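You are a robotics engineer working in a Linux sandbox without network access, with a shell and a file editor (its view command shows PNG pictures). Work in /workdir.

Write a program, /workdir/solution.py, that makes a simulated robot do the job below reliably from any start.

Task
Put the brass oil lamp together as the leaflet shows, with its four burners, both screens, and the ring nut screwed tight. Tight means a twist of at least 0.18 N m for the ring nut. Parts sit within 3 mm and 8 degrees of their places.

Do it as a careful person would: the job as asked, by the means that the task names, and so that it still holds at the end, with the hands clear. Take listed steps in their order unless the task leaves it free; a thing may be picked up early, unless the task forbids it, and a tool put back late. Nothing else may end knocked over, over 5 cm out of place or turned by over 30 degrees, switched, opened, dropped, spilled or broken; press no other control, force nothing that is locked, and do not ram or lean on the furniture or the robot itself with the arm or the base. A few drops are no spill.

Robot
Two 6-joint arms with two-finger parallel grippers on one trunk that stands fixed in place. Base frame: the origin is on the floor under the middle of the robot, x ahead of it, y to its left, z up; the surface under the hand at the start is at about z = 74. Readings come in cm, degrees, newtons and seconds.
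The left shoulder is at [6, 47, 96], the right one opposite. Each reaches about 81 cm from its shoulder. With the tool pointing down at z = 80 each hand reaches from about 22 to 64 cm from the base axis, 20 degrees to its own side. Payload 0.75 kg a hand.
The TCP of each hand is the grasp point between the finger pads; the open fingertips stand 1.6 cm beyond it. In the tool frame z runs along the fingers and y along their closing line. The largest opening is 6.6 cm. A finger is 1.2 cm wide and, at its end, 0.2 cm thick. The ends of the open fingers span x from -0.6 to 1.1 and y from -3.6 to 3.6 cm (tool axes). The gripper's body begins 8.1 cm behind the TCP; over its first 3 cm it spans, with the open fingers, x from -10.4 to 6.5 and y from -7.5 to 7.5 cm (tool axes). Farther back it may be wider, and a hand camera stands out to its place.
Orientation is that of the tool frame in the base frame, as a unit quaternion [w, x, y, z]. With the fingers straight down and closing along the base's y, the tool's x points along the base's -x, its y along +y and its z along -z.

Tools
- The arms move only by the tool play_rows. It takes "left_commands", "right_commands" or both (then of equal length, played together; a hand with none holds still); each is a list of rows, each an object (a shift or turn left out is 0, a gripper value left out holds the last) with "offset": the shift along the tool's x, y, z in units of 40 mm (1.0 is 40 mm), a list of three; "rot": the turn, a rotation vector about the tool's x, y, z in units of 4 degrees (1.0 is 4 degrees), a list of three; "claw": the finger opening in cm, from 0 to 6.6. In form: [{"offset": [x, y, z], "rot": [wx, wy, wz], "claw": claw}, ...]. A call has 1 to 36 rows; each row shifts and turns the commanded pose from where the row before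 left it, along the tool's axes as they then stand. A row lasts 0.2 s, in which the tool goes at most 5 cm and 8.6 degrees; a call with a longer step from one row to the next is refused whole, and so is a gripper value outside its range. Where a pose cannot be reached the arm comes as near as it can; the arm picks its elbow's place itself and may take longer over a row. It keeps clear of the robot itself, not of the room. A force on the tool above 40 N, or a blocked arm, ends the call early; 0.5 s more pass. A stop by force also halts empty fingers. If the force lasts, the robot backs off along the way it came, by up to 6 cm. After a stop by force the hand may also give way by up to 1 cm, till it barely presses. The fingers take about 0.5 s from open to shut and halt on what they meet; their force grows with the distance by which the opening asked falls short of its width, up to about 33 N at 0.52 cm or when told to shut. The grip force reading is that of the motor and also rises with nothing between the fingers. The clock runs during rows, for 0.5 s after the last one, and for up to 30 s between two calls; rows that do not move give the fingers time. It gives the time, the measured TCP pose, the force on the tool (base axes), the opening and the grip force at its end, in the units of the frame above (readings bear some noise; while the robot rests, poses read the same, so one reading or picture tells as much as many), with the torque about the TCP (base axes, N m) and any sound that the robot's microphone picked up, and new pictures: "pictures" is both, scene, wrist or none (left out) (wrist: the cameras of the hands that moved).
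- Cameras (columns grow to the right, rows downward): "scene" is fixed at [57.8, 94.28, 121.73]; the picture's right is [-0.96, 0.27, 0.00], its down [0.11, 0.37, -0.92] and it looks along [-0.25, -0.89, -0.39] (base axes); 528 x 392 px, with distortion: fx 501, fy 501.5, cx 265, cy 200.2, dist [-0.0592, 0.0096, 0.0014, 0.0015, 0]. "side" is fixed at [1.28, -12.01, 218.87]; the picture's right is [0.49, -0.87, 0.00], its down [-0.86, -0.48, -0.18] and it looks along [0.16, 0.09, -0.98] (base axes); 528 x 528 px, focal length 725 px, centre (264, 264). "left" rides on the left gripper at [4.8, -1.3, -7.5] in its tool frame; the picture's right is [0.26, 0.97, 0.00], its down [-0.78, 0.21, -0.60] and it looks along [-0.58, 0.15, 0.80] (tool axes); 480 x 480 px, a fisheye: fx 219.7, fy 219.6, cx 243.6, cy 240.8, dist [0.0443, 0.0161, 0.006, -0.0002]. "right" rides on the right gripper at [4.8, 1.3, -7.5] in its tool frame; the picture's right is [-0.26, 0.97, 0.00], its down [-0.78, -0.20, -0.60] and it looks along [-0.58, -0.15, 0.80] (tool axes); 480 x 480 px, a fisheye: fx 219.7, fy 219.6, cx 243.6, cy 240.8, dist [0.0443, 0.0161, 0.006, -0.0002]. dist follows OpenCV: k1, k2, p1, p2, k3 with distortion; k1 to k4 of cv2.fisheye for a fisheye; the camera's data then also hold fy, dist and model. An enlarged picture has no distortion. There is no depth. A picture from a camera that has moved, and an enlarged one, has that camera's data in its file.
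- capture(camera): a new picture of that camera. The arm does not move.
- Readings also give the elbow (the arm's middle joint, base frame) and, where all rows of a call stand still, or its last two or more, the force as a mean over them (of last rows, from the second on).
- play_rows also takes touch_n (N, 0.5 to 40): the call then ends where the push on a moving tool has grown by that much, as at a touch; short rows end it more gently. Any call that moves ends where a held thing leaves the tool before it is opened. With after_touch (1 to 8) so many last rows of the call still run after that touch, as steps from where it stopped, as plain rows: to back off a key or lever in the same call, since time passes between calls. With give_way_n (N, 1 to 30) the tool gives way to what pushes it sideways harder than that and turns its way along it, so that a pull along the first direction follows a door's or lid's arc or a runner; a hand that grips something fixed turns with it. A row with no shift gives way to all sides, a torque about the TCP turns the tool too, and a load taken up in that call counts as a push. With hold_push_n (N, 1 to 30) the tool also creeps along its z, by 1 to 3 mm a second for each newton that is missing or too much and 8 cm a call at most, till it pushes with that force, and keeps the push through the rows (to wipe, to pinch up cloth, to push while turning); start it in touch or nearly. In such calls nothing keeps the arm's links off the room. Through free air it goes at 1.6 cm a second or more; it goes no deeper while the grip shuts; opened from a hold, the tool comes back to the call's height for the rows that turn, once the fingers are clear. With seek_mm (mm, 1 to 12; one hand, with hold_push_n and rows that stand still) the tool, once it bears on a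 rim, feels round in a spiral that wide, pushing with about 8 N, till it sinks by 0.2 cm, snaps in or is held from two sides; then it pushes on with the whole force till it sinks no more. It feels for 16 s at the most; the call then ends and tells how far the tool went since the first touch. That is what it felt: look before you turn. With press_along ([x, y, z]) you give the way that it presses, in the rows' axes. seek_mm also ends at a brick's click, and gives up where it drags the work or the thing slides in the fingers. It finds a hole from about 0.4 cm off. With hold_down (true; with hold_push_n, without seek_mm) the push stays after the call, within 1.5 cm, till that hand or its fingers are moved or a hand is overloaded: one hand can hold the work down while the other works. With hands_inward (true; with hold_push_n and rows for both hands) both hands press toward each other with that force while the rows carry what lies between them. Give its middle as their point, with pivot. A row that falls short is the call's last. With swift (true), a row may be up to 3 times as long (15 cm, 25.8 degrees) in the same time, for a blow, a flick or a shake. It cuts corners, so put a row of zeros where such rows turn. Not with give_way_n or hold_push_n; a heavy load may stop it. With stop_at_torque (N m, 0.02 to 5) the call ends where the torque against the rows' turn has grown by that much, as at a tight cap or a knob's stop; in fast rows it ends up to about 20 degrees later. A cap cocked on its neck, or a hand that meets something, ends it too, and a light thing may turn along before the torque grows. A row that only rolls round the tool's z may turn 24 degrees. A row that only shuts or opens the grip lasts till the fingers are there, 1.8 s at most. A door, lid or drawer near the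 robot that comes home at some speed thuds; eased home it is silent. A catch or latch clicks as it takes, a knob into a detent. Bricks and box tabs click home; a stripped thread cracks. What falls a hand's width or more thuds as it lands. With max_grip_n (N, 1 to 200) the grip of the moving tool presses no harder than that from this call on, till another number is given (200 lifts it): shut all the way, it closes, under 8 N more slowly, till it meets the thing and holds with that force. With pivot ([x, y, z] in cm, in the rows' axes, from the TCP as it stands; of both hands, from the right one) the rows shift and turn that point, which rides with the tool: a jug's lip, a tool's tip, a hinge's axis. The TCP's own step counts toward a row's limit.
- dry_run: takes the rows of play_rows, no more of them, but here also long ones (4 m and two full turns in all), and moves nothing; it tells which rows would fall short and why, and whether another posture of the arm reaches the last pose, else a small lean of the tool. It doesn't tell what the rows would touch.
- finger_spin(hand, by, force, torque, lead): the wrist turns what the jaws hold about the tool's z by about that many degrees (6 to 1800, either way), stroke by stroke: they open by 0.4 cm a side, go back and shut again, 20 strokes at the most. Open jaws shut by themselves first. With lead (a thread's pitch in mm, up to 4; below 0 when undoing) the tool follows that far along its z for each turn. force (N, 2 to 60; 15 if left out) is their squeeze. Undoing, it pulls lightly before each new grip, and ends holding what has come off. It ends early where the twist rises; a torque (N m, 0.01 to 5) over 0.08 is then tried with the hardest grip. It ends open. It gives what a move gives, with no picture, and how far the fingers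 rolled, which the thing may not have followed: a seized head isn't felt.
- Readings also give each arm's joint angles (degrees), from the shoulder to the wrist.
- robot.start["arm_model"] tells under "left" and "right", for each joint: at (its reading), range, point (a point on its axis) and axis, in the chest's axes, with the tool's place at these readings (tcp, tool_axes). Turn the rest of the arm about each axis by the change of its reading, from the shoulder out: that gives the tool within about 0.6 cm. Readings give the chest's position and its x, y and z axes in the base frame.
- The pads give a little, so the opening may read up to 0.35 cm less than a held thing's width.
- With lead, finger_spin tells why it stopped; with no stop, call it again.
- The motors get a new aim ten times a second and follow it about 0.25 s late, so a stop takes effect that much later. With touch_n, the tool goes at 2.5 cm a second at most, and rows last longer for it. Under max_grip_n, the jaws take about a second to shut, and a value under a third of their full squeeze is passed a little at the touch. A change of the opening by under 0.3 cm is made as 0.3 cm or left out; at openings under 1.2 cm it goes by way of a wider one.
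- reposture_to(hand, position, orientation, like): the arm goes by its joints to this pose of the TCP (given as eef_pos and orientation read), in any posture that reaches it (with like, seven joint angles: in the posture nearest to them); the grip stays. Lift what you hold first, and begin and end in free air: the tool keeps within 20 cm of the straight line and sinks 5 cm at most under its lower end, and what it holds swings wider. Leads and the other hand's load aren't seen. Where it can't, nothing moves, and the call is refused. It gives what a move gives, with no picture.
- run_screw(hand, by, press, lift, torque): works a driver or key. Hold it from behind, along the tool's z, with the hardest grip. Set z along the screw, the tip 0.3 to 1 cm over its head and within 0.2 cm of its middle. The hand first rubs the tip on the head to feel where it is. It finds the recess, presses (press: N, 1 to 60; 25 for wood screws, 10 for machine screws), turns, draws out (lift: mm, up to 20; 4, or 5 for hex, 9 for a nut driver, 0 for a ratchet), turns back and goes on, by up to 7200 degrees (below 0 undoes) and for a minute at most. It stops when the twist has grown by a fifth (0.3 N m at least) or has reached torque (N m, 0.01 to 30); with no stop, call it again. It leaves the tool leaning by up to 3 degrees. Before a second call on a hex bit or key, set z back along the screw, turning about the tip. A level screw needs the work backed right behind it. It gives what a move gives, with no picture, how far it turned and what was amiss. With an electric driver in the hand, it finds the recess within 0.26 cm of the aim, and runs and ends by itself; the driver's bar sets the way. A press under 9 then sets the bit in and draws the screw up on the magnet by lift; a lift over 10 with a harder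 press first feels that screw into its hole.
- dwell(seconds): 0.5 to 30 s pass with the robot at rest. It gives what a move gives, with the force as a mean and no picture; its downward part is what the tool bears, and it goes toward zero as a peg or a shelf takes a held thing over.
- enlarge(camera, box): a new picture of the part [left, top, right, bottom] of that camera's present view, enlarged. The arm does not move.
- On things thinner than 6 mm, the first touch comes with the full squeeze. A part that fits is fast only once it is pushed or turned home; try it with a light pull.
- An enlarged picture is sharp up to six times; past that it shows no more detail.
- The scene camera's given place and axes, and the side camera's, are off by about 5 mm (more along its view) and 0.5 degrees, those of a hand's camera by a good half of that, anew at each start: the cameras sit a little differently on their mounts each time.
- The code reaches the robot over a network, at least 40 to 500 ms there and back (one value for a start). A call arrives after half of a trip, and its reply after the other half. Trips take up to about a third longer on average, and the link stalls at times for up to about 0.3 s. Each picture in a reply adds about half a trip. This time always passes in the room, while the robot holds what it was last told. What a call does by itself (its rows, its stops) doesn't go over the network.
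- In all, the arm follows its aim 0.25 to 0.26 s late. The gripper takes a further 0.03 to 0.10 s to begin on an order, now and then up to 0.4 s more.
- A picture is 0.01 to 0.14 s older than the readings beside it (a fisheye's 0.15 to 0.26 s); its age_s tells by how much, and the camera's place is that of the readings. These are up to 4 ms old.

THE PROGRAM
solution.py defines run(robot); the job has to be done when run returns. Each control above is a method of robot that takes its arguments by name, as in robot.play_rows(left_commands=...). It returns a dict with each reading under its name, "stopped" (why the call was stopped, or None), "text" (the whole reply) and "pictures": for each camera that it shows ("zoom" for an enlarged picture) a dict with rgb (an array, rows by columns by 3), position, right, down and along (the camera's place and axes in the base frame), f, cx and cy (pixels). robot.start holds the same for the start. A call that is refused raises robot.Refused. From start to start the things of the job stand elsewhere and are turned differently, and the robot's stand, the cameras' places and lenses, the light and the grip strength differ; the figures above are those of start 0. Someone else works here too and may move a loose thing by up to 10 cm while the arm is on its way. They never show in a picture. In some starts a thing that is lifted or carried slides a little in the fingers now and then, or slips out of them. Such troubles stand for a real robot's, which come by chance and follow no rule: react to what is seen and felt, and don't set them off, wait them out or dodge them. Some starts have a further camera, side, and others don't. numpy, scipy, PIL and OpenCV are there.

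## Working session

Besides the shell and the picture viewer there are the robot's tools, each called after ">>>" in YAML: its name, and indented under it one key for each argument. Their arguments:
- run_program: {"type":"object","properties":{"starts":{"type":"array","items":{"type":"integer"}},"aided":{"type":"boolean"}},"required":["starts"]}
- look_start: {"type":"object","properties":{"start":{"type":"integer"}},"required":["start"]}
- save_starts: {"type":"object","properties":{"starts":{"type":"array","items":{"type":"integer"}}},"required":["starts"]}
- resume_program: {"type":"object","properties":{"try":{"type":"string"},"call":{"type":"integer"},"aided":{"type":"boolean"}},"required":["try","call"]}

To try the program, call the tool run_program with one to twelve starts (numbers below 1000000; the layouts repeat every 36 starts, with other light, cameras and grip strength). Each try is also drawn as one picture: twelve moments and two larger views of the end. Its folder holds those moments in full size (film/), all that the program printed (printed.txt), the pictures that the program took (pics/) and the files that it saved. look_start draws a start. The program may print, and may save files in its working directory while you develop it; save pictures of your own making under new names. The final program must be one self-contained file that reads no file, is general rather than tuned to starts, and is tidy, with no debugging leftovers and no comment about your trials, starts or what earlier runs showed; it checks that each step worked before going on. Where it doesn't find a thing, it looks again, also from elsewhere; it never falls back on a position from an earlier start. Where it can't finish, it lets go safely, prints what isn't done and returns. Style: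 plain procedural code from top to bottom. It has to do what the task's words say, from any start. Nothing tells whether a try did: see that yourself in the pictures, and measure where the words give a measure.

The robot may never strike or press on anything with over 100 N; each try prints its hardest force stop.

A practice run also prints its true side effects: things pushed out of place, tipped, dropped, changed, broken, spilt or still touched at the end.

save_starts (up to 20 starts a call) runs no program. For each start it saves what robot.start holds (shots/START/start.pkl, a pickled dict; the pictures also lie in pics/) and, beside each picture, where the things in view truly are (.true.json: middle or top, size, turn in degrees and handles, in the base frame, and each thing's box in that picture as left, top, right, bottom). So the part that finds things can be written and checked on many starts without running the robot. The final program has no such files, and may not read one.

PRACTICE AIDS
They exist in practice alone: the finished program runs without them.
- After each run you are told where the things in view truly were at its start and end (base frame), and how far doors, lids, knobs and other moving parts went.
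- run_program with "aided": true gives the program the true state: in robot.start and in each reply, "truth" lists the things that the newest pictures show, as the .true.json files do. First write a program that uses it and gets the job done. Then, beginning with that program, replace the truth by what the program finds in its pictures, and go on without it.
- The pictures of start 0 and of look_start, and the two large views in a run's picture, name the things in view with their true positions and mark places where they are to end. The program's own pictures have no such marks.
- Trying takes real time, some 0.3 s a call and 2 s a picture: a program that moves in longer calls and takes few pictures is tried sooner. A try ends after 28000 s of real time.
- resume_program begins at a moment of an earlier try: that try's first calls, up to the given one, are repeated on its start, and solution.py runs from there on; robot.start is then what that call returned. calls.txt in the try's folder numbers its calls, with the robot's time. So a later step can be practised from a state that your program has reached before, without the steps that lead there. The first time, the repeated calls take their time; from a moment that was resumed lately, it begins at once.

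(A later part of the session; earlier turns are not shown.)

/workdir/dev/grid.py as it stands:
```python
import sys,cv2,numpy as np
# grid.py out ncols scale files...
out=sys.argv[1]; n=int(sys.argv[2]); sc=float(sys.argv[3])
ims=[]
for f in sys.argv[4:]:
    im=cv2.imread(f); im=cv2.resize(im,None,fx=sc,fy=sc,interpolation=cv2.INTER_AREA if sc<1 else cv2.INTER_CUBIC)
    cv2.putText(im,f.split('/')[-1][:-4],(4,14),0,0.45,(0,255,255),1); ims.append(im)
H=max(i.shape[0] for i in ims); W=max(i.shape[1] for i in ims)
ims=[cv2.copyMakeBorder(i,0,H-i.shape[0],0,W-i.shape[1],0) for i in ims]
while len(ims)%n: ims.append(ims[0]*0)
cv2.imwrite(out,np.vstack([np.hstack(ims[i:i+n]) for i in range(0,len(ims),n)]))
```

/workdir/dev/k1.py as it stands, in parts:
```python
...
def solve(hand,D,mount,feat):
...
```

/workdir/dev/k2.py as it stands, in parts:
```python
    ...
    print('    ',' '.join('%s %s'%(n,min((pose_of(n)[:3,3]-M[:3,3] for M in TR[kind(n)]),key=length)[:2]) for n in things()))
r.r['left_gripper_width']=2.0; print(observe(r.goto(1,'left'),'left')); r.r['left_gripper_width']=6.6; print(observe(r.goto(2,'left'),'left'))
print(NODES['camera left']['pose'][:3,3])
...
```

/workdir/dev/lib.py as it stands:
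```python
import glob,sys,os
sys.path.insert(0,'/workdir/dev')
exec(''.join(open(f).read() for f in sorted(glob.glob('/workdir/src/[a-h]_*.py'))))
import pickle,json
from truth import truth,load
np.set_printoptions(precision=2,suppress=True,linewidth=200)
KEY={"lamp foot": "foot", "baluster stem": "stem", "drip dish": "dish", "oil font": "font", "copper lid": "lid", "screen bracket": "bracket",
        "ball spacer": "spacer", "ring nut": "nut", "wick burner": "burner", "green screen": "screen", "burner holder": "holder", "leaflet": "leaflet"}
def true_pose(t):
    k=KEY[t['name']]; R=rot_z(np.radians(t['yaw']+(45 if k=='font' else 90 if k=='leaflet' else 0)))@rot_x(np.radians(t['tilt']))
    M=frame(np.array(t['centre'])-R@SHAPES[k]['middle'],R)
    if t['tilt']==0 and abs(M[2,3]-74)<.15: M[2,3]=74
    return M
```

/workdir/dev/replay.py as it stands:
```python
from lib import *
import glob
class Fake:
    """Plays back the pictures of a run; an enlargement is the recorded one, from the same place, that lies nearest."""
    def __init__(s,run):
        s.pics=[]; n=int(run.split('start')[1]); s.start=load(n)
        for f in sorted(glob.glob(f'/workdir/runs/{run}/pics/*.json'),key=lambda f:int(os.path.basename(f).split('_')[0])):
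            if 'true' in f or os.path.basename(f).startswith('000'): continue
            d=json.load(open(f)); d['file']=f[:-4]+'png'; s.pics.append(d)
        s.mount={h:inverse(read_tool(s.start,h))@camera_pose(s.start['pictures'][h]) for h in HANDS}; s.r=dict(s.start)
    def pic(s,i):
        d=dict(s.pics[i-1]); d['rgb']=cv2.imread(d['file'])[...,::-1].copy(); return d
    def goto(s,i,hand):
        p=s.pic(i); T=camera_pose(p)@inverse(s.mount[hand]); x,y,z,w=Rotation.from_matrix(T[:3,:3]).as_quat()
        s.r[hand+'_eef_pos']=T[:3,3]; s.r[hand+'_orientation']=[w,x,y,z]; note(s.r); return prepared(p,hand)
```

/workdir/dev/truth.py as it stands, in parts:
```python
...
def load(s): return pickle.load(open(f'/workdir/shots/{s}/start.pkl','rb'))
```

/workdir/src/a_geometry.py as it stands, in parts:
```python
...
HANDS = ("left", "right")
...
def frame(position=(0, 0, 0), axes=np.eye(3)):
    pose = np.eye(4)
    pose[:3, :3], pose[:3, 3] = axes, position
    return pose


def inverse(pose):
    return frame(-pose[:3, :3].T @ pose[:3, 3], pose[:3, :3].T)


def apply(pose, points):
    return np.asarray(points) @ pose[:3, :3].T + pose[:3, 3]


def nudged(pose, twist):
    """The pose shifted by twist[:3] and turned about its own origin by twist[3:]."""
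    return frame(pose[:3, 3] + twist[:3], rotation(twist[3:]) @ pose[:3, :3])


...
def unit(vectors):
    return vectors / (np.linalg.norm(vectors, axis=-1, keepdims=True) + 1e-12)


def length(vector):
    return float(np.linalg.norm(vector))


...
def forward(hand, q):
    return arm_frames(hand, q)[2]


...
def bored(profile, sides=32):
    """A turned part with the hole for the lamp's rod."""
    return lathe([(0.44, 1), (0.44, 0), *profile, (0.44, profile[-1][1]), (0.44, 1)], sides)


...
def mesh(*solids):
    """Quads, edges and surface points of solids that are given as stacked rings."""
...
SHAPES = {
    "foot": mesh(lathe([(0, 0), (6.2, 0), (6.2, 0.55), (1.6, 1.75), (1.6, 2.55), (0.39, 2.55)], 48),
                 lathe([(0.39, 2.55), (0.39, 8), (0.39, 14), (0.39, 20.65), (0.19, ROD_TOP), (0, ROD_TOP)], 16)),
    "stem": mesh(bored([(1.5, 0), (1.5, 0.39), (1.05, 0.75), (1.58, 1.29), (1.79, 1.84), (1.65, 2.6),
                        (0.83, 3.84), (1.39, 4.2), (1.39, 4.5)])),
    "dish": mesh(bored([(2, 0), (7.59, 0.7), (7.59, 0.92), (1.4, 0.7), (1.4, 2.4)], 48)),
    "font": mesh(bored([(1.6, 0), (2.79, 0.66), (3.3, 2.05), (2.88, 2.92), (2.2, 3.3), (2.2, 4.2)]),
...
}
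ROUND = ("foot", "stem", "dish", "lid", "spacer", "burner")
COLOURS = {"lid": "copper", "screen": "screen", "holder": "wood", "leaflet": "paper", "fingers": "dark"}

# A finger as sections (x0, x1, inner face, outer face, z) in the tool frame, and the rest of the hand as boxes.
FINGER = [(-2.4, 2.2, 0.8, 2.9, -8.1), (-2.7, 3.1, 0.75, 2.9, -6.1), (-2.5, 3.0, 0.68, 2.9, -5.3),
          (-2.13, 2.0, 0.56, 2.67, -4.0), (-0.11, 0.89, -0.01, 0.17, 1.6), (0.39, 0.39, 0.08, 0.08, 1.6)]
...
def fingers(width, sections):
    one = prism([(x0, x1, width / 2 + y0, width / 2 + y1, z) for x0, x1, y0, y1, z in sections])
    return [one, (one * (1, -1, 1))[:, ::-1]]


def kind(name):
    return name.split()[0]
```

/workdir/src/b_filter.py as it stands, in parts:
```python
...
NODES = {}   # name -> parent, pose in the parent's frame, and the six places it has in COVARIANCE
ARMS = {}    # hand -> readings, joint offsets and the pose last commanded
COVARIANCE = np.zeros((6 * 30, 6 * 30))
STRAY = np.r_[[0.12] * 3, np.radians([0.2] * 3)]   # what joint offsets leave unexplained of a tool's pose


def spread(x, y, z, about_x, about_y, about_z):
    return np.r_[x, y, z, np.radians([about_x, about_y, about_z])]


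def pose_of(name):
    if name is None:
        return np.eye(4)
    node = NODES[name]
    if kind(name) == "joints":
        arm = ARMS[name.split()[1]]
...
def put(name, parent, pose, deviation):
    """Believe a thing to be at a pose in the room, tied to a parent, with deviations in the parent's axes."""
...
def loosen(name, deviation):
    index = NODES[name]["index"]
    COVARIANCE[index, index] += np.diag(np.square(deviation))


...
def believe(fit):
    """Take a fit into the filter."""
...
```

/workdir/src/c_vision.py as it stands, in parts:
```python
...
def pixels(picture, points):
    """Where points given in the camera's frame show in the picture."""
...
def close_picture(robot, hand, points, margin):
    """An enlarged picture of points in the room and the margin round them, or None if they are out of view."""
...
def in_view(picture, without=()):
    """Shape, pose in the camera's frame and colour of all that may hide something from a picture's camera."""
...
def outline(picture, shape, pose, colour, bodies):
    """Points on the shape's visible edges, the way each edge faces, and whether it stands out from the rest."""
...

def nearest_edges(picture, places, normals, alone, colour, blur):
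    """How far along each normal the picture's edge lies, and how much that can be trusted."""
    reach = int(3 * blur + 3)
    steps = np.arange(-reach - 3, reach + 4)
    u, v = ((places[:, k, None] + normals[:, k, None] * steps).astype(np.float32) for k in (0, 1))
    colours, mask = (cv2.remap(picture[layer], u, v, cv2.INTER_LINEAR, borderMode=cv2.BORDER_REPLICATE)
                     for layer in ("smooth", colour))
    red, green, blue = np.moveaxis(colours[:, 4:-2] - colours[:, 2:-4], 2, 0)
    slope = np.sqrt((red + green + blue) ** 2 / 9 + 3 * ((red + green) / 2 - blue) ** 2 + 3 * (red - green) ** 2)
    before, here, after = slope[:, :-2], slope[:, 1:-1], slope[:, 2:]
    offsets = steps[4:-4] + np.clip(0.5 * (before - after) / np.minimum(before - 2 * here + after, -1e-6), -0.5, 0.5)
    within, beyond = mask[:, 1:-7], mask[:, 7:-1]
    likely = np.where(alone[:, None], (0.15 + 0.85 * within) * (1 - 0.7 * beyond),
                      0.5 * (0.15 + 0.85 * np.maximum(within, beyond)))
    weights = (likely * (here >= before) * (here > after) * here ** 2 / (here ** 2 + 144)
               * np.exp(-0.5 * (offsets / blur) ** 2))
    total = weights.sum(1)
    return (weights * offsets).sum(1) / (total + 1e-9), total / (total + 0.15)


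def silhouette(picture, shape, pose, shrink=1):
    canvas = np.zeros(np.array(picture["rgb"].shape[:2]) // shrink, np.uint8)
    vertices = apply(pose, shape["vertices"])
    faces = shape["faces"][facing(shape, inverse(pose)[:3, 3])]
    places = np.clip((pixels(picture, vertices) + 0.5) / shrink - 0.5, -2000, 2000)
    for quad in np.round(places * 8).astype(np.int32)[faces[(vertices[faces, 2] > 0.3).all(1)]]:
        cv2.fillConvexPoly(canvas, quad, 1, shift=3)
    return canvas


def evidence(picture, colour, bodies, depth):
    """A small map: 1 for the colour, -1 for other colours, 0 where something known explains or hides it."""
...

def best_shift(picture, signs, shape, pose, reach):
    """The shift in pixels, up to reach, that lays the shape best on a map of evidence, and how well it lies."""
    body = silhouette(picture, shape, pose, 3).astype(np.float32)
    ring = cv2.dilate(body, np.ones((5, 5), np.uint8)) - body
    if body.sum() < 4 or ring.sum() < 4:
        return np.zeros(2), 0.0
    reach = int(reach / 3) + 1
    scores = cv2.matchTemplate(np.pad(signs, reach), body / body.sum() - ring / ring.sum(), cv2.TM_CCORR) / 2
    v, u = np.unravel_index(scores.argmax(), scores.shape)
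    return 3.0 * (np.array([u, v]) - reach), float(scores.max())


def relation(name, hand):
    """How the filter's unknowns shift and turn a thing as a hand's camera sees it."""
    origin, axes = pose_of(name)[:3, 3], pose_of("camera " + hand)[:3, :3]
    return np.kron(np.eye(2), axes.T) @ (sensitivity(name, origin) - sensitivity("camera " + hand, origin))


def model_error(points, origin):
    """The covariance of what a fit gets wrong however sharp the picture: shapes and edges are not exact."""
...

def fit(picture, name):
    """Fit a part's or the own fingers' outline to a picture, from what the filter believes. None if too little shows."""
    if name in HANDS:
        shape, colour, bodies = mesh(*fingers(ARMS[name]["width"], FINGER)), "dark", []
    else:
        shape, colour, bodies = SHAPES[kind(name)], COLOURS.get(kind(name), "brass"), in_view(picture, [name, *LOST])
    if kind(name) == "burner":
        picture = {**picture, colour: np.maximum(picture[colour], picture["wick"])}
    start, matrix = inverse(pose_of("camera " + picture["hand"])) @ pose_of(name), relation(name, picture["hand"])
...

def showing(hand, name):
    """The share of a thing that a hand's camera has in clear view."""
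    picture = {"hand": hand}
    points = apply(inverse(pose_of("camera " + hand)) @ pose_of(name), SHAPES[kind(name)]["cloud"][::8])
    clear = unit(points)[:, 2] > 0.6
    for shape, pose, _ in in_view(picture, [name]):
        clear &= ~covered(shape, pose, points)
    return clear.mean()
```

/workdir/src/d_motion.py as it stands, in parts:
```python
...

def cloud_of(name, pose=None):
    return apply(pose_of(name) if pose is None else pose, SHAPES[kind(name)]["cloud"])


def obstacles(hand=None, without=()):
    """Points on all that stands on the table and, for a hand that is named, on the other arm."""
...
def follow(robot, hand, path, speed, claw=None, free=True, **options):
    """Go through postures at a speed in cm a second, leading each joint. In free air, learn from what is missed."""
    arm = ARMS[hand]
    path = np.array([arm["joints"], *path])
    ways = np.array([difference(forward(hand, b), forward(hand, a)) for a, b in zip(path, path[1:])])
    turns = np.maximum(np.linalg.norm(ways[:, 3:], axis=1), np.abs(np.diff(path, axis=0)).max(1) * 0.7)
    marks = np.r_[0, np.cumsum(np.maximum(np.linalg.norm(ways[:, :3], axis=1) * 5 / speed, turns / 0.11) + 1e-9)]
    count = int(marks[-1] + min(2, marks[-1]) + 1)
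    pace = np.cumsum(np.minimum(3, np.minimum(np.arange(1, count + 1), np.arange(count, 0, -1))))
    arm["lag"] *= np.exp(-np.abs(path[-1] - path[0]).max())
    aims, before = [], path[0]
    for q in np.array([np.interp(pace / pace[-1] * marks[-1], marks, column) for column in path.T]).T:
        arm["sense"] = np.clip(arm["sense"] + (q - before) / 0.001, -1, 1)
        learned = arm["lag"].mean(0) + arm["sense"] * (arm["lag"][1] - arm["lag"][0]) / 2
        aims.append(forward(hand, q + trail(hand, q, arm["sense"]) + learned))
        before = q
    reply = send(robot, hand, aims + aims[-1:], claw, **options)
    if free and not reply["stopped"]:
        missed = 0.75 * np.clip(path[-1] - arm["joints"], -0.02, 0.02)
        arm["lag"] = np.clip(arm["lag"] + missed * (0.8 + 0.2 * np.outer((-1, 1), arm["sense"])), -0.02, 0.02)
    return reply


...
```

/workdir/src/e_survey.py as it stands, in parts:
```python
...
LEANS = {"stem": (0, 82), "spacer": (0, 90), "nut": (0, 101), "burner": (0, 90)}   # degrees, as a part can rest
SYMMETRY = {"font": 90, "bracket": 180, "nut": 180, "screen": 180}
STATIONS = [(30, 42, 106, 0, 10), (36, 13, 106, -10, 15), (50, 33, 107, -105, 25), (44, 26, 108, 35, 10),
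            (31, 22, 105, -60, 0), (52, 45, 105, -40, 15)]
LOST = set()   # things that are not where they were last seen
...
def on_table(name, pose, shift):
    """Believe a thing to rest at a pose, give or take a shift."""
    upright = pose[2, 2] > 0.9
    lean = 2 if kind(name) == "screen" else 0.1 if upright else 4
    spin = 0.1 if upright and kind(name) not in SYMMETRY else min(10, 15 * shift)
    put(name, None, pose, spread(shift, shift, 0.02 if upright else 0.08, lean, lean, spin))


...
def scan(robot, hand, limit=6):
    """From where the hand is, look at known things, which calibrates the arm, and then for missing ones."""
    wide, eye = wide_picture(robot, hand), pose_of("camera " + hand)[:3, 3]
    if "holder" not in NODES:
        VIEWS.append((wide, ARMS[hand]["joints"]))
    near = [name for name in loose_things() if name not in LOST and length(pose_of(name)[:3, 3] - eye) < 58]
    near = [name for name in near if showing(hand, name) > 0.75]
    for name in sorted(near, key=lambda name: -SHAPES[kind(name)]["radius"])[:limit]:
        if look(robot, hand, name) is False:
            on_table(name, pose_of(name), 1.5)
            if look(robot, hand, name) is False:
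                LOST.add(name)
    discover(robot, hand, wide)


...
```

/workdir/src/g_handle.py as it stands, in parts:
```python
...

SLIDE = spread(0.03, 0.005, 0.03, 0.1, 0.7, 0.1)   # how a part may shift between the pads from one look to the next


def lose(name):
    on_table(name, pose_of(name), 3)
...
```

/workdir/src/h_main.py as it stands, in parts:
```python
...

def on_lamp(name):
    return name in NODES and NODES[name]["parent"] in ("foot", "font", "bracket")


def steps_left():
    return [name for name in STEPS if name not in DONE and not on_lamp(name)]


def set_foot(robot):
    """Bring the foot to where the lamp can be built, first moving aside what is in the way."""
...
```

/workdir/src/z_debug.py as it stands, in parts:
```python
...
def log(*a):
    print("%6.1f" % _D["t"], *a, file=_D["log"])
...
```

```bash
cd /workdir; n=$(grep -n "> move dish" runs/022_start7/log.txt | tail -1 | cut -d: -f1); sed -n "$n,$((n+125))p" runs/022_start7/log.txt | grep -v "off \|jaws" | cut -c1-160 | sed 's/true.*err/err/' | awk '{$1="";print}' | head -100
```

```text
 > move dish
 > grasp dish
 move right call 154 [ 29.91 -42.07 105.97] az -0 tilt 10 miss [-0.04 -0.07 -0.04] 0.1 F [8.5, 2.4, 4.1] w 6.6
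 move left call 156 [40.74 31.37 83.73] az -120 tilt 45 miss [ 0. 0.17 -0.07] 0.1 F [1.3, 0.7, 4.5] w 4.92
 fit f122 pic 96 left dish: e0.81 f1.00 s1.1 n124
 -> dish at [40.56 30.71 74. ] moved [-0.03 -0.04 -0. ] [-0.02 0. -0. ] err [-0.34 -0.29 -0. ]
 move left call 158 [40.89 31.1 81.24] az -120 tilt 45 miss [ 0.08 -0.04 -0. ] 0.1 F [-7.3, 3.2, 3.3] w 4.92
 move left call 159 [40.85 31.12 79.33] az -120 tilt 45 miss [ 0.04 -0.03 0.08] 0.1 F [-7.8, 0.8, 4.0] w 4.92
 fit f123 pic 97 left dish: e0.80 f0.99 s1.3 n175
 -> dish at [40.55 30.73 74. ] moved [-0.01 0.02 -0. ] [-0.03 0.01 -0. ] err [-0.35 -0.26 -0. ]
 move left call 161 [40.75 31.18 77.67] az -120 tilt 45 miss [-0.05 0.01 -0.08] 0.1 F [-6.3, 0.2, 4.9] w 4.92
 fit f124 pic 98 left dish: e0.64 f0.87 s1.7 n229
 -> dish at [40.52 30.76 74. ] moved [-0.03 0.03 -0. ] [-0.03 0.01 -0. ] err [-0.38 -0.24 -0. ]
 move left call 163 [40.72 31.15 77.17] az -120 tilt 45 miss [-0.05 -0.05 0.03] 0.2 F [-7.0, 0.3, 4.7] w 4.92
 move left call 164 [40.89 31.14 76.76] az -120 tilt 45 miss [ 0.12 -0.06 -0.03] 0.2 F [-8.6, -0.1, 3.9] w 4.92
 move left call 166 [40.82 31.17 80.76] az -120 tilt 46 miss [-0.11 0.02 0.01] 0.5 F [9.9, -1.5, -9.5] w 2.61
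 fit f125 pic 99 left dish: e0.56 f0.73 s0.4 n214
 -> dish at [40.53 30.64 78.04] moved [-0.02 -0.03 0.04] [-0.81 0.42 -0. ] err [-0.46 -0.23 0.04]
 move left call 168 [ 34.56 -5.13 101.25] az -89 tilt 45 miss [ 0.07 -0.09 0.44] 0.8 F [1.2, -1.1, 2.3] w 2.61
 fit f126 pic 100 left dish: e0.61 f0.75 s0.4 n213
 -> dish at [34.58 -5.7 98.52] moved [-0. 0.01 -0. ] [ 0.08 0.07 -0. ] err [-0.62 -0.18 0.12]
 > insert left dish
 > watch right
 move right call 170 [ 19.85 -10.68 98.99] az 15 tilt 55 miss [-0.14 -0.08 0.13] 0.2 F [0.2, -0.1, 4.4] w 6.6
 > check_lamp right
 fit f127 pic 101 right foot: e0.82 f0.99 s0.9 n237
 -> foot at [34.42 -5.52 74. ] moved [-0.09 0.06 0. ] [ 0.01 -0.01 0. ] err [-0.88 -0.2 0.05]
 fit f128 pic 102 left foot: none
 fit f129 pic 102 left dish: e0.75 f0.84 s1.7 n207
 -> dish at [34.55 -5.66 98.31] moved [ 0. 0.02 -0.06] [0.13 0.02 0. ] err [-0.66 -0.15 0.11]
 fit f130 pic 103 right foot: e0.83 f0.91 s0.6 n110
 -> foot at [34.45 -5.53 74. ] moved [ 0.03 -0.01 -0. ] [ 0.01 -0. 0. ] err [-0.85 -0.21 0.05]
 fit f131 pic 103 right dish: e0.48 f0.88 s2.6 n210 BAD
 move left call 174 [34.5 -5.06 99.47] az -89 tilt 45 miss [ 0.07 -0.05 0.17] 0.3 F [0.8, -0.9, 2.3] w 2.61
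 fit f132 pic 104 left foot: none
 fit f133 pic 104 left dish: e0.75 f0.85 s0.8 n212
 -> dish at [34.52 -5.56 96.66] moved [ 0. 0.02 -0.01] [ 0.01 -0.02 -0. ] err [-0.58 -0.15 0.06]
 fit f134 pic 105 right foot: e0.71 f0.89 s1.5 n133
 -> foot at [34.46 -5.55 74. ] moved [ 0.01 -0.02 -0. ] [0. 0. 0.] err [-0.84 -0.24 0.05]
 fit f135 pic 105 right dish: e0.16 f0.50 s4.1 n285 BAD
 move left call 177 [34.43 -4.97 98.75] az -89 tilt 44 miss [-0.02 0.08 0.09] 0.1 F [1.0, -0.6, 2.1] w 2.61
 fit f136 pic 106 left foot: none
 fit f137 pic 106 left dish: e0.75 f0.84 s0.3 n213
 -> dish at [34.43 -5.45 95.94] moved [-0. 0.01 -0. ] [ 0.01 -0.01 0. ] err [-0.67 -0.15 0.14]
 fit f138 pic 107 right foot: e0.67 f0.92 s0.5 n145
 -> foot at [34.46 -5.54 74. ] moved [-0. 0.01 0. ] [-0. 0. -0.] err [-0.84 -0.23 0.05]
 fit f139 pic 107 right dish: e0.26 f0.39 s3.9 n282 BAD
 move left call 180 [34.43 -5.05 98.27] az -89 tilt 44 miss [-0.02 0. 0.01] 0.1 F [1.3, 0.0, 1.7] w 2.61
 fit f140 pic 108 left foot: none
 fit f141 pic 108 left dish: e0.75 f0.83 s0.2 n215
 -> dish at [34.43 -5.53 95.46] moved [ 0. 0.01 -0. ] [-0.01 -0. -0. ] err [-0.67 -0.13 0.16]
 fit f142 pic 109 right foot: e0.71 f0.90 s0.4 n120
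 -> foot at [34.46 -5.55 74. ] moved [-0. -0.01 0. ] [-0. 0. -0.] err [-0.84 -0.24 0.05]
 fit f143 pic 109 right dish: e0.25 f0.38 s4.8 n263 BAD
 move left call 183 [34.65 -5.06 97.53] az -89 tilt 45 miss [0.2 0.01 0.22] 0.4 F [-0.4, 2.4, 3.4] w 2.61
 fit f144 pic 110 left foot: none
 fit f145 pic 110 left dish: e0.69 f0.77 s0.8 n202
 -> dish at [34.68 -5.54 94.72] moved [ 0. 0. -0.01] [ 0.54 -0.01 0. ] err [-0.63 -0.15 0.12]
 fit f146 pic 111 right foot: e0.70 f0.93 s0.4 n105
 -> foot at [34.45 -5.55 74. ] moved [-0. -0.01 0. ] [-0. -0. 0.] err [-0.84 -0.24 0.05]
 fit f147 pic 111 right dish: e0.19 f0.34 s3.9 n258 BAD
 move left call 186 [34.64 -5.03 96.52] az -89 tilt 45 miss [0.19 0.02 0.11] 0.3 F [1.3, 0.2, 2.0] w 2.61
 fit f148 pic 112 left foot: none
 fit f149 pic 112 left dish: e0.65 f0.73 s0.9 n193
 -> dish at [34.66 -5.53 93.71] moved [ 0. -0. -0.01] [ 0.61 -0.01 -0. ] err [-0.64 -0.24 0.11]
 fit f150 pic 113 right foot: e0.67 f0.92 s0.1 n93
 -> foot at [34.45 -5.56 74. ] moved [-0. -0. -0.] [-0. -0. 0.] err [-0.85 -0.24 0.05]
 fit f151 pic 113 right dish: e0.59 f0.87 s3.5 n269
 -> dish at [34.95 -5.58 93.57] moved [ 0.29 -0.05 -0.14] [0.1 0.15 0.18] err [-0.35 -0.29 -0.03]
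 move left call 189 [34.95 -5.09 99.33] az -89 tilt 45 miss [ 0.05 -0.04 -0.11] 0.1 F [0.8, -1.7, -8.8] w 2.61
 > check_lamp right
 fit f152 pic 114 right foot: e0.82 f0.98 s0.8 n246
 -> foot at [34.22 -5.19 74. ] moved [-0.07 -0.02 0. ] [ 0. -0.01 0. ] err [-1.08 0.12 0.05]
 fit f153 pic 115 left foot: none
 fit f154 pic 115 left dish: e0.65 f0.72 s0.5 n195
 -> dish at [34.97 -5.6 96.49] moved [0. 0.01 0. ] [ 0.1 -0.03 -0.01] err [-0.33 -0.21 -0.11]
 fit f155 pic 116 right foot: e0.82 f0.90 s0.2 n132
 -> foot at [34.23 -5.19 74. ] moved [ 0. 0. -0.] [-0. 0. -0.] err [-1.07 0.12 0.05]
 fit f156 pic 116 right dish: e0.15 f0.52 s3.9 n278 BAD
 move left call 193 [34.3 -4.61 99.23] az -89 tilt 45 miss [ 0.1 0.01 -0.1 ] 0.2 F [10.4, -12.6, -3.8] w 2.61
 fit f157 pic 117 left foot: none
 fit f158 pic 117 left dish: e0.64 f0.73 s0.3 n192
 -> dish at [34.31 -5.14 96.41] moved [ 0. 0. -0.] [ 0.04 -0.02 -0.01] err [-0.39 -0.15 -0.09]
 fit f159 pic 118 right foot: e0.81 f0.91 s0.3 n137
 -> foot at [34.23 -5.18 74. ] moved [0. 0. 0.] [-0. 0. -0.] err [-1.07 0.13 0.05]
 fit f160 pic 118 right dish: e0.26 f0.39 s5.8 n277 BAD
 move left call 196 [34.22 -4.61 98.75] az -88 tilt 46 miss [0.01 0.01 0.07] 0.5 F [0.8, -0.7, 2.6] w 2.61
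 fit f161 pic 119 left foot: none
 fit f162 pic 119 left dish: e0.65 f0.73 s0.2 n193
 -> dish at [34.25 -5.17 95.94] moved [ 0. -0. 0.] [ 0.02 -0.01 -0. ] err [-0.36 -0.17 -0.06]
 fit f163 pic 120 right foot: e0.69 f0.92 s0.4 n145
 -> foot at [34.23 -5.19 74. ] moved [ 0. -0. 0.] [-0. 0. -0.] err [-1.07 0.13 0.05]
 fit f164 pic 120 right dish: e0.18 f0.59 s3.1 n287 BAD
 move left call 199 [34.14 -4.63 98.31] az -89 tilt 46 miss [-0.08 -0. 0.04] 0.1 F [-0.8, 0.3, 0.2] w 2.61
 fit f165 pic 121 left foot: none
 fit f166 pic 121 left dish: e0.65 f0.73 s0.1 n192
 -> dish at [34.15 -5.18 95.5 ] moved [-0. -0. -0.] [ 0.02 -0. -0. ] err [-0.35 -0.18 0. ]
 fit f167 pic 122 right foot: e0.65 f0.89 s0.1 n128
 -> foot at [34.23 -5.19 74. ] moved [-0. 0. 0.] [ 0. 0. -0.] err [-1.07 0.13 0.05]
 fit f168 pic 122 right dish: e0.25 f0.42 s4.7 n272 BAD
```

```bash
cd /workdir; r=runs/022_start7; python dev/grid.py dev/g.png 3 0.9 $r/f129_dish.jpg $r/f131_dish.jpg $r/f135_dish.jpg $r/f139_dish.jpg $r/f151_dish.jpg $r/f160_dish.jpg
```

```text
(no output)
```

View /workdir/dev/g.png

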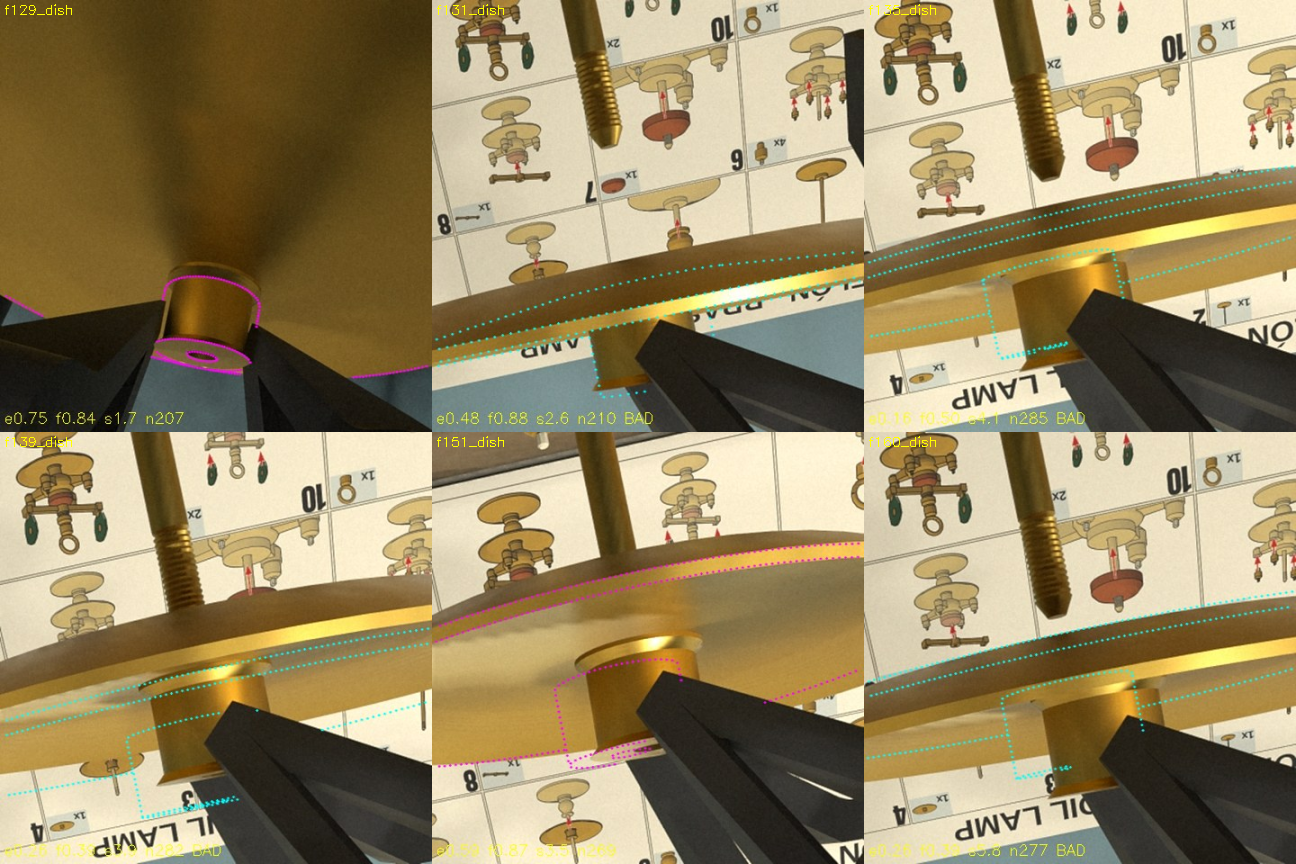

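```bash
cd /workdir/dev; ls ../runs/022_start7/state_0*; cat > d1.py <<'E'
from replay import *
import pickle,sys
run='022_start7'
n,a,c,l,calls,done=pickle.load(open(glob.glob(f'../runs/{run}/state_*font.pkl')[0],'rb'))
NODES.update(n);ARMS.update(a);COVARIANCE[:]=c
F=Fake(run)
for hh in HANDS:
    T=forward(hh,ARMS[hh]['joints']); x,y,z,w=Rotation.from_matrix(T[:3,:3]).as_quat(); F.r[hh+'_eef_pos']=T[:3,3];F.r[hh+'_orientation']=[w,x,y,z]
print(pose_of('foot')[:3,3])
ims=[]
for i,cen in ((118,(34.31+.39,-5.14+.15,96.41+.09)),(113,(35.3,-5.29,93.6))):
    p=F.goto(i,'right'); C=pose_of('camera right'); print(C[:3,3],p['f'])
    c=np.array(cen)+(-1.07,.13,.05)*np.array([1 if i==118 else .8,1 if i==118 else -1.8,1])
    # resample the picture on the vertical plane through the axis
    d=c-C[:3,3]; s=unit(np.cross(d,[0,0,1.]))
    g=np.mgrid[3.2:-1.0:-.01,-4:4:.01]
    P=c+g[1].reshape(-1,1)*s+g[0].reshape(-1,1)*np.array([0,0,1.])
    u=pixels(p,apply(inverse(C),P)).reshape(*g[0].shape,2).astype(np.float32)
    im=cv2.remap(p['rgb'][...,::-1].copy(),u,None,cv2.INTER_CUBIC)
    for x in range(0,800,50): im[::4,x]=(0,255,0) if x%100 else (255,0,0)
    for y in range(20,420,50): im[y,::4]=(0,255,0) if (y-20)%100 else (255,0,0)
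    ims.append(im); print(c,np.linalg.norm(d[:2]),d[2])
cv2.imwrite('g.png',cv2.resize(np.vstack(ims),None,fx=1.3,fy=1.3))
E
python d1.py
```

```text
../runs/022_start7/state_02foot.pkl
../runs/022_start7/state_03foot.pkl
../runs/022_start7/state_04stem.pkl
../runs/022_start7/state_05dish.pkl
../runs/022_start7/state_06font.pkl
../runs/022_start7/state_07burner1.pkl
../runs/022_start7/state_08burner1.pkl
../runs/022_start7/state_09burner2.pkl
[34.54 -5.22 74.  ]
[ 11.33 -11.73  99.09] 1237.1
[33.63 -4.86 96.55] 23.32947657276997 -2.5364738794104085
[ 11.35 -11.72  99.14] 1201.2
[34.44 -5.52 93.65] 23.915232308348838 -5.486897799656461
```

View /workdir/dev/g.png

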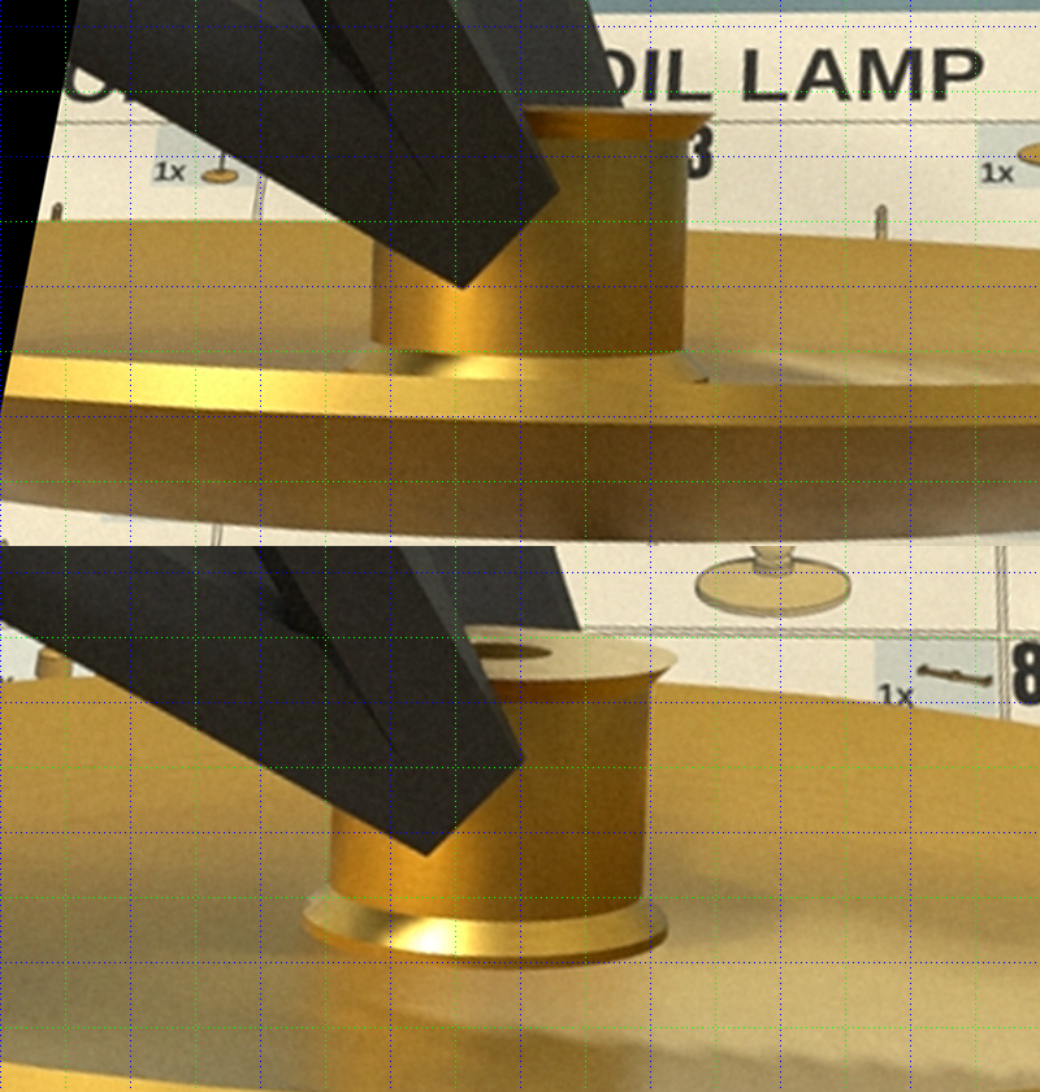

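```bash
cd /workdir/src; mkdir -p ../dev/old; cp [a-h]_*.py z_debug.py ../dev/old/; python - <<'E'
import re
s=open('c_vision.py').read()
a=s.index('def nearest_edges'); b=s.index('def silhouette')
s=s[:a]+'''def sample(picture, layer, places):
    return cv2.remap(picture[layer], places.astype(np.float32), None, cv2.INTER_LINEAR, borderMode=cv2.BORDER_REPLICATE)


def contrast(change):
    red, green, blue = np.moveaxis(change, -1, 0)
    return np.sqrt((red + green + blue) ** 2 / 9 + 3 * ((red + green) / 2 - blue) ** 2 + 3 * (red - green) ** 2)


def suiting(alone, within, beyond):
    """How well a part's colour on the two sides of an edge suits an edge of that part."""
    return np.where(alone, (0.15 + 0.85 * within) * (1 - 0.7 * beyond), 0.5 * (0.15 + 0.85 * np.maximum(within, beyond)))


def nearest_edges(picture, places, normals, alone, colour, blur):
    """How far along each normal the picture's edge lies, and how much that can be trusted."""
    reach = int(3 * blur + 3)
    steps = np.arange(-reach - 3, reach + 4)
    colours, mask = (sample(picture, layer, places[:, None] + normals[:, None] * steps[:, None])
                     for layer in ("smooth", colour))
    slope = contrast(colours[:, 4:-2] - colours[:, 2:-4])
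    before, here, after = slope[:, :-2], slope[:, 1:-1], slope[:, 2:]
    offsets = steps[4:-4] + np.clip(0.5 * (before - after) / np.minimum(before - 2 * here + after, -1e-6), -0.5, 0.5)
    weights = (suiting(alone[:, None], mask[:, 1:-7], mask[:, 7:-1]) * (here >= before) * (here > after)
               * here ** 2 / (here ** 2 + 144) * np.exp(-0.5 * (offsets / blur) ** 2))
    total = weights.sum(1)
    return (weights * offsets).sum(1) / (total + 1e-9), total / (total + 0.15)


def shift_by_edges(picture, places, normals, alone, colour, doubt):
    """The shift in pixels, within a doubt given as a covariance, that lays an outline best on the picture's edges."""
    shifts = np.mgrid[-75:76:3, -75:76:3].reshape(2, -1).T
    misfits = ((shifts @ np.linalg.inv(doubt + 4 * np.eye(2))) * shifts).sum(1)
    shifts, misfits = shifts[misfits < 22], misfits[misfits < 22]
    places, normals, alone = (values[::1 + len(places) // 120] for values in (places, normals, alone))
    spots = places + shifts[:, None]
    slope = contrast(sample(picture, "smooth", spots + 2 * normals) - sample(picture, "smooth", spots - 2 * normals))
    scores = suiting(alone, sample(picture, colour, spots - 3.5 * normals), sample(picture, colour, spots + 3.5 * normals))
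    return shifts[np.argmax(np.log((scores * slope ** 2 / (slope ** 2 + 400)).mean(1) + 0.02) - 0.04 * misfits)]


'''+s[b:]
s=s.replace('def best_shift(','def shift_by_colour(')
a=s.index('def fit(picture'); b=s.index('def showing')
s=s[:a]+'''def flow(picture, points, origin):
    """How the places of points in the picture move as their thing shifts, and turns about its origin."""
    places = pixels(picture, points)
    shifts = np.stack([pixels(picture, points + e) - places for e in np.eye(3) * 1e-3], 2) * 1e3
    return np.concatenate([shifts, np.cross((points - origin)[:, None], shifts)], 2)


def rough_doubt(slopes, prior):
    return np.sqrt(np.percentile(((slopes @ prior) * slopes).sum(1), 85))


def fit(picture, name):
    """Fit a part's or the own fingers' outline to a picture, from what the filter believes. None if too little shows."""
    if name in HANDS:
        shape, colour, bodies = mesh(*fingers(ARMS[name]["width"], FINGER)), "dark", []
    else:
        shape, colour, bodies = SHAPES[kind(name)], COLOURS.get(kind(name), "brass"), in_view(picture, [name, *LOST])
    if kind(name) in SECOND_COLOURS:
        picture = {**picture, colour: np.maximum(picture[colour], picture[SECOND_COLOURS[kind(name)]])}
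    start, matrix = inverse(pose_of("camera " + picture["hand"])) @ pose_of(name), relation(name, picture["hand"])
    prior, twist, blur = matrix @ COVARIANCE @ matrix.T, np.zeros(6), None
    laden = name == "foot" and on_lamp("stem")   # then the bare rod tells where it stands, but hardly how high
    height = laden * np.outer(np.r_[start[:3, 2], 0, 0, 0], np.r_[start[:3, 2], 0, 0, 0])
    for round_ in range(14):
        pose = nudged(start, twist)
        if round_ in (0, 1, 4, 8, 12):
            local, normals, alone = outline(picture, shape, pose, colour, bodies)
            if name in HANDS:
                local, normals, alone = (values[alone & (local[:, 2] > -2.5)] for values in (local, normals, alone))
            if len(local) < 15:
                return None
        points = apply(pose, local)
        places, motion = pixels(picture, points), flow(picture, points, pose[:3, 3])
        if kind(name) in ROUND:
            motion[..., 3:] -= (motion[..., 3:] @ start[:3, 2])[..., None] * start[:3, 2]
        slopes = (motion * normals[..., None]).sum(1)
        error = model_error(points, pose[:3, 3]) + 0.3 ** 2 * height
        if blur is None:
            doubt, parent, common = rough_doubt(slopes, prior), NODES[name]["parent"], motion.mean(0)
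            if doubt > (25 if parent in HANDS else 5 if parent is None and not laden else np.inf):
                signs = evidence(picture, colour, bodies, length(points.mean(0)))
                shift = shift_by_colour(picture, signs, shape, pose, min(3.5 * doubt, 180))[0]
            else:
                shift = shift_by_edges(picture, places, normals, alone, colour, common @ (prior + error) @ common.T)
                doubt = rough_doubt(slopes - normals @ common, prior)
            offsets, trust, blur = normals @ shift, np.ones(len(places)), np.clip(doubt, 3.5, 10)
        else:
            offsets, trust = nearest_edges(picture, places, normals, alone, colour, blur)
            blur = max(1.5, blur * 0.82)
        noise = (0.7 * blur / 1.5) ** 2 + (0.012 * picture["f"] / points[:, 2]) ** 2
        weights = trust / noise * min(0.2, 25 / len(places))
        swell = 0.3 + 0.015 * picture["f"] / points[:, 2]   # the whole outline may lie that much farther out
        weighed = slopes * weights[:, None]
        weighed -= np.outer(weights * swell, swell @ weighed) / (1 + weights @ swell ** 2)
        information, pull = weighed.T @ slopes, weighed.T @ (offsets + slopes @ twist)
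        push = np.linalg.solve(np.eye(6) + information @ (prior + error), pull)
        twist = (prior + error) @ push
    damping = np.linalg.inv(np.eye(6) + information @ (error + 2 ** 2 * height))
    return {"sensitivity": matrix, "information": damping @ information, "pull": damping @ pull, "places": places,
            "edges": float(np.average(trust, weights=0.3 + alone)), "surprise": float(np.sqrt(max(push @ twist, 0))),
            "filled": float(sample(picture, colour, (places - 3 * normals)[None]).mean())}


def sound(result, surprise=4.5):
    return (result is not None and result["surprise"] < surprise and result["filled"] > 0.55
            and result["edges"] > min(0.52, 0.38 + 0.07 * result["surprise"]))


def unsettle(name, eye, scale):
    """Doubt a scale more all that lies between a hand's camera and a thing."""
    loosen(eye, scale * STRAY)
    while name is not None and name not in HANDS:
        parent = NODES[name]["parent"]
        turn = 1.5 * (kind(name) in SYMMETRY)
        loosen(name, scale * (4 * SLIDE if parent in HANDS else spread(0.15, 0.15, 0, 0, 0, turn) if parent is None
                              else spread(0.02, 0.02, 0.08, 1, 1, turn)))
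        name = parent
    if name in HANDS and name != eye:
        loosen(name, scale * STRAY)


def observe(picture, name, surprise=4.5, leeway=()):
    """Refine a thing's pose from a picture; a clear fit may take more doubt, by the scales of the leeway.

    True if the thing is there, False if it plainly isn't, None if the picture doesn't tell.
    """
    first = result = None if picture is None else fit(picture, name)
    if not sound(result, surprise):
        if result is None or len(result["places"]) < 40:
            return None
        before = COVARIANCE.copy()
        for scale in leeway:
            unsettle(name, picture["hand"], scale)
            result = fit(picture, name)
            if sound(result, 3.5) and result["edges"] > 0.58 and result["filled"] > 0.7 and len(result["places"]) >= 40:
                break
        else:
            COVARIANCE[:] = before
            return False if first["filled"] < 0.5 or first["edges"] < 0.3 else None
    believe(result)
    return True


def largest_doubt(matrix):
    return float(np.sqrt(np.linalg.eigvalsh(matrix @ COVARIANCE @ matrix.T)[-1]))


def look(robot, hand, name, surprise=4.5, leeway=()):
    margin = 0.6 + 2.5 * largest_doubt(relation(name, hand)[:3]) + 0.25 * max(leeway, default=0)
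    return observe(close_picture(robot, hand, cloud_of(name), margin), name, surprise, leeway)


'''+s[b:]
open('c_vision.py','w').write(s)

s=open('a_geometry.py').read()
s=s.replace('''"dish": mesh(bored([(2, 0), (7.59, 0.7), (7.59, 0.92), (1.4, 0.7), (1.4, 2.4)], 48)),''','''"dish": mesh(bored([(6.0, 0), (7.59, 0.88), (7.59, 1.1), (5.9, 0.3), (1.4, 0.3), (1.4, 0.4), (1.2, 0.6),
                        (1.2, 2.2), (1.4, 2.4)], 48)),''')
s=s.replace('''"fingers": "dark"}
''','''"fingers": "dark"}
SECOND_COLOURS = {"burner": "wick", "lid": "wood"}   # colours that a part also has, or seems to have at a grazing angle
''')
s=s.replace('''ROUND = ("foot", "stem", "dish", "lid", "spacer", "burner")
''','''ROUND = ("foot", "stem", "dish", "lid", "spacer", "burner")
SYMMETRY = {"font": 90, "bracket": 180, "nut": 180, "screen": 180}   # degrees after which the others look the same
''')
open('a_geometry.py','w').write(s)

s=open('e_survey.py').read()
s=s.replace('SYMMETRY = {"font": 90, "bracket": 180, "nut": 180, "screen": 180}\n','').replace('best_shift(','shift_by_colour(')
s=s.replace('''        if look(robot, hand, name) is False:
            on_table(name, pose_of(name), 1.5)
            if look(robot, hand, name) is False:''','''        if not look(robot, hand, name):
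            on_table(name, pose_of(name), 1.5)
            if not look(robot, hand, name):''')
open('e_survey.py','w').write(s)

s=open('b_filter.py').read()
s=s.replace('''STRAY = np.r_[[0.12] * 3, np.radians([0.2] * 3)]   # what joint offsets leave unexplained of a tool's pose


def spread(x, y, z, about_x, about_y, about_z):
    return np.r_[x, y, z, np.radians([about_x, about_y, about_z])]
''','''

def spread(x, y, z, about_x, about_y, about_z):
    return np.r_[x, y, z, np.radians([about_x, about_y, about_z])]


STRAY = spread(0.12, 0.12, 0.12, 0.2, 0.2, 0.2)    # what joint offsets leave unexplained of a tool's pose
SLIDE = spread(0.03, 0.005, 0.03, 0.1, 0.7, 0.1)   # how a part may shift between the pads from one look to the next
''')
s+='''

def on_lamp(name):
    return name in NODES and NODES[name]["parent"] in ("foot", "font", "bracket")


def cloud_of(name, pose=None):
    return apply(pose_of(name) if pose is None else pose, SHAPES[kind(name)]["cloud"])
'''
open('b_filter.py','w').write(s)
s=open('d_motion.py').read()
s=s.replace('''def cloud_of(name, pose=None):
    return apply(pose_of(name) if pose is None else pose, SHAPES[kind(name)]["cloud"])


''','')
s=s.replace('''missed = 0.75 * np.clip(path[-1] - arm["joints"], -0.02, 0.02)
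        arm["lag"] = np.clip(arm["lag"] + missed * (0.8 + 0.2 * np.outer((-1, 1), arm["sense"])), -0.02, 0.02)''','''missed = 0.5 * np.clip(path[-1] - arm["joints"], -0.02, 0.02)
        arm["lag"] = np.clip(arm["lag"] + missed * (0.75 + 0.25 * np.outer((-1, 1), arm["sense"])), -0.02, 0.02)''')
open('d_motion.py','w').write(s)
s=open('h_main.py').read()
s=s.replace('''def on_lamp(name):
    return name in NODES and NODES[name]["parent"] in ("foot", "font", "bracket")


''','')
open('h_main.py','w').write(s)
s=open('g_handle.py').read()
s=s.replace('''SLIDE = spread(0.03, 0.005, 0.03, 0.1, 0.7, 0.1)   # how a part may shift between the pads from one look to the next


''','')
open('g_handle.py','w').write(s)
E
grep -n "doubt_about\|best_shift" *.py | grep -v "^x_"
cd ../dev; cat > d2.py <<'E'
from replay import *
import pickle,sys,copy
run='022_start7'
n,a,c,l,calls,done=pickle.load(open(glob.glob(f'../runs/{run}/state_*font.pkl')[0],'rb'))
NODES.update(n);ARMS.update(a);COVARIANCE[:]=c
F=Fake(run)
for hh in HANDS:
    T=forward(hh,ARMS[hh]['joints']); x,y,z,w=Rotation.from_matrix(T[:3,:3]).as_quat(); F.r[hh+'_eef_pos']=T[:3,3];F.r[hh+'_orientation']=[w,x,y,z]
F.r['left_gripper_width']=2.61
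def shape(rb,lo,top,R=7.59): return mesh(bored([(rb, 0), (R, lo), (R, top), (5.9, 0.3), (1.4, 0.3), (1.4, 0.4), (1.2, 0.6),(1.2, 2.2), (1.4, 2.4)], 48))
cases=((103,(34.4,-5.3,98.25)),(105,(34.3,-5.3,96.65)),(109,(34.3,-5.3,95.35)),(113,(34.4,-5.5,93.65)),(118,(33.7,-4.9,96.5)))
pics=[]
for i,cen in cases:
    F.goto(i-1,'left'); p=F.goto(i,'right'); pics.append((p,cen,copy.deepcopy(ARMS)))
def score(sh,draw=False):
    SHAPES['dish']=sh; out=[];ims=[]
    for p,cen,arms in pics:
        ARMS.update(arms); put('dish','foot',frame(cen),spread(.3,.3,.2,1,1,0)); r=fit(p,'dish'); out.append(r['edges'])
        im=p['rgb'][...,::-1].copy()
        for u in r['places']: im[int(round(u[1]))%480,int(round(u[0]))%480]=(255,0,255)
        ims.append(im)
    if draw: cv2.imwrite('g.png',np.vstack([np.hstack(ims[:3]),np.hstack(ims[3:]+ims[:1])]))
    return np.array(out)
for rb in (5.6,5.9,6.2,6.5):
    for lo,top in ((.7,.92),(.8,1.0),(.88,1.1),(1,1.2)):
        o=score(shape(rb,lo,top)); print(rb,lo,top,o,'%.3f'%o.mean())
score(shape(6,.88,1.1),True)
E
python d2.py
```

```text
5.6 0.7 0.92 [0.5  0.46 0.41 0.48 0.49] 0.468
5.6 0.8 1.0 [0.52 0.49 0.49 0.38 0.51] 0.478
5.6 0.88 1.1 [0.65 0.5  0.49 0.37 0.59] 0.519
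5.6 1 1.2 [0.45 0.55 0.48 0.51 0.63] 0.524
5.9 0.7 0.92 [0.5  0.47 0.36 0.5  0.48] 0.464
5.9 0.8 1.0 [0.53 0.46 0.48 0.34 0.5 ] 0.463
5.9 0.88 1.1 [0.67 0.6  0.64 0.4  0.68] 0.600
5.9 1 1.2 [0.44 0.46 0.43 0.46 0.49] 0.454
6.2 0.7 0.92 [0.5  0.47 0.36 0.4  0.47] 0.440
6.2 0.8 1.0 [0.54 0.44 0.54 0.46 0.47] 0.489
6.2 0.88 1.1 [0.67 0.55 0.52 0.33 0.6 ] 0.536
6.2 1 1.2 [0.5  0.46 0.5  0.33 0.48] 0.453
6.5 0.7 0.92 [0.51 0.44 0.38 0.33 0.45] 0.423
6.5 0.8 1.0 [0.51 0.54 0.59 0.34 0.62] 0.520
6.5 0.88 1.1 [0.65 0.5  0.53 0.37 0.52] 0.515
6.5 1 1.2 [0.51 0.47 0.46 0.48 0.49] 0.482
```

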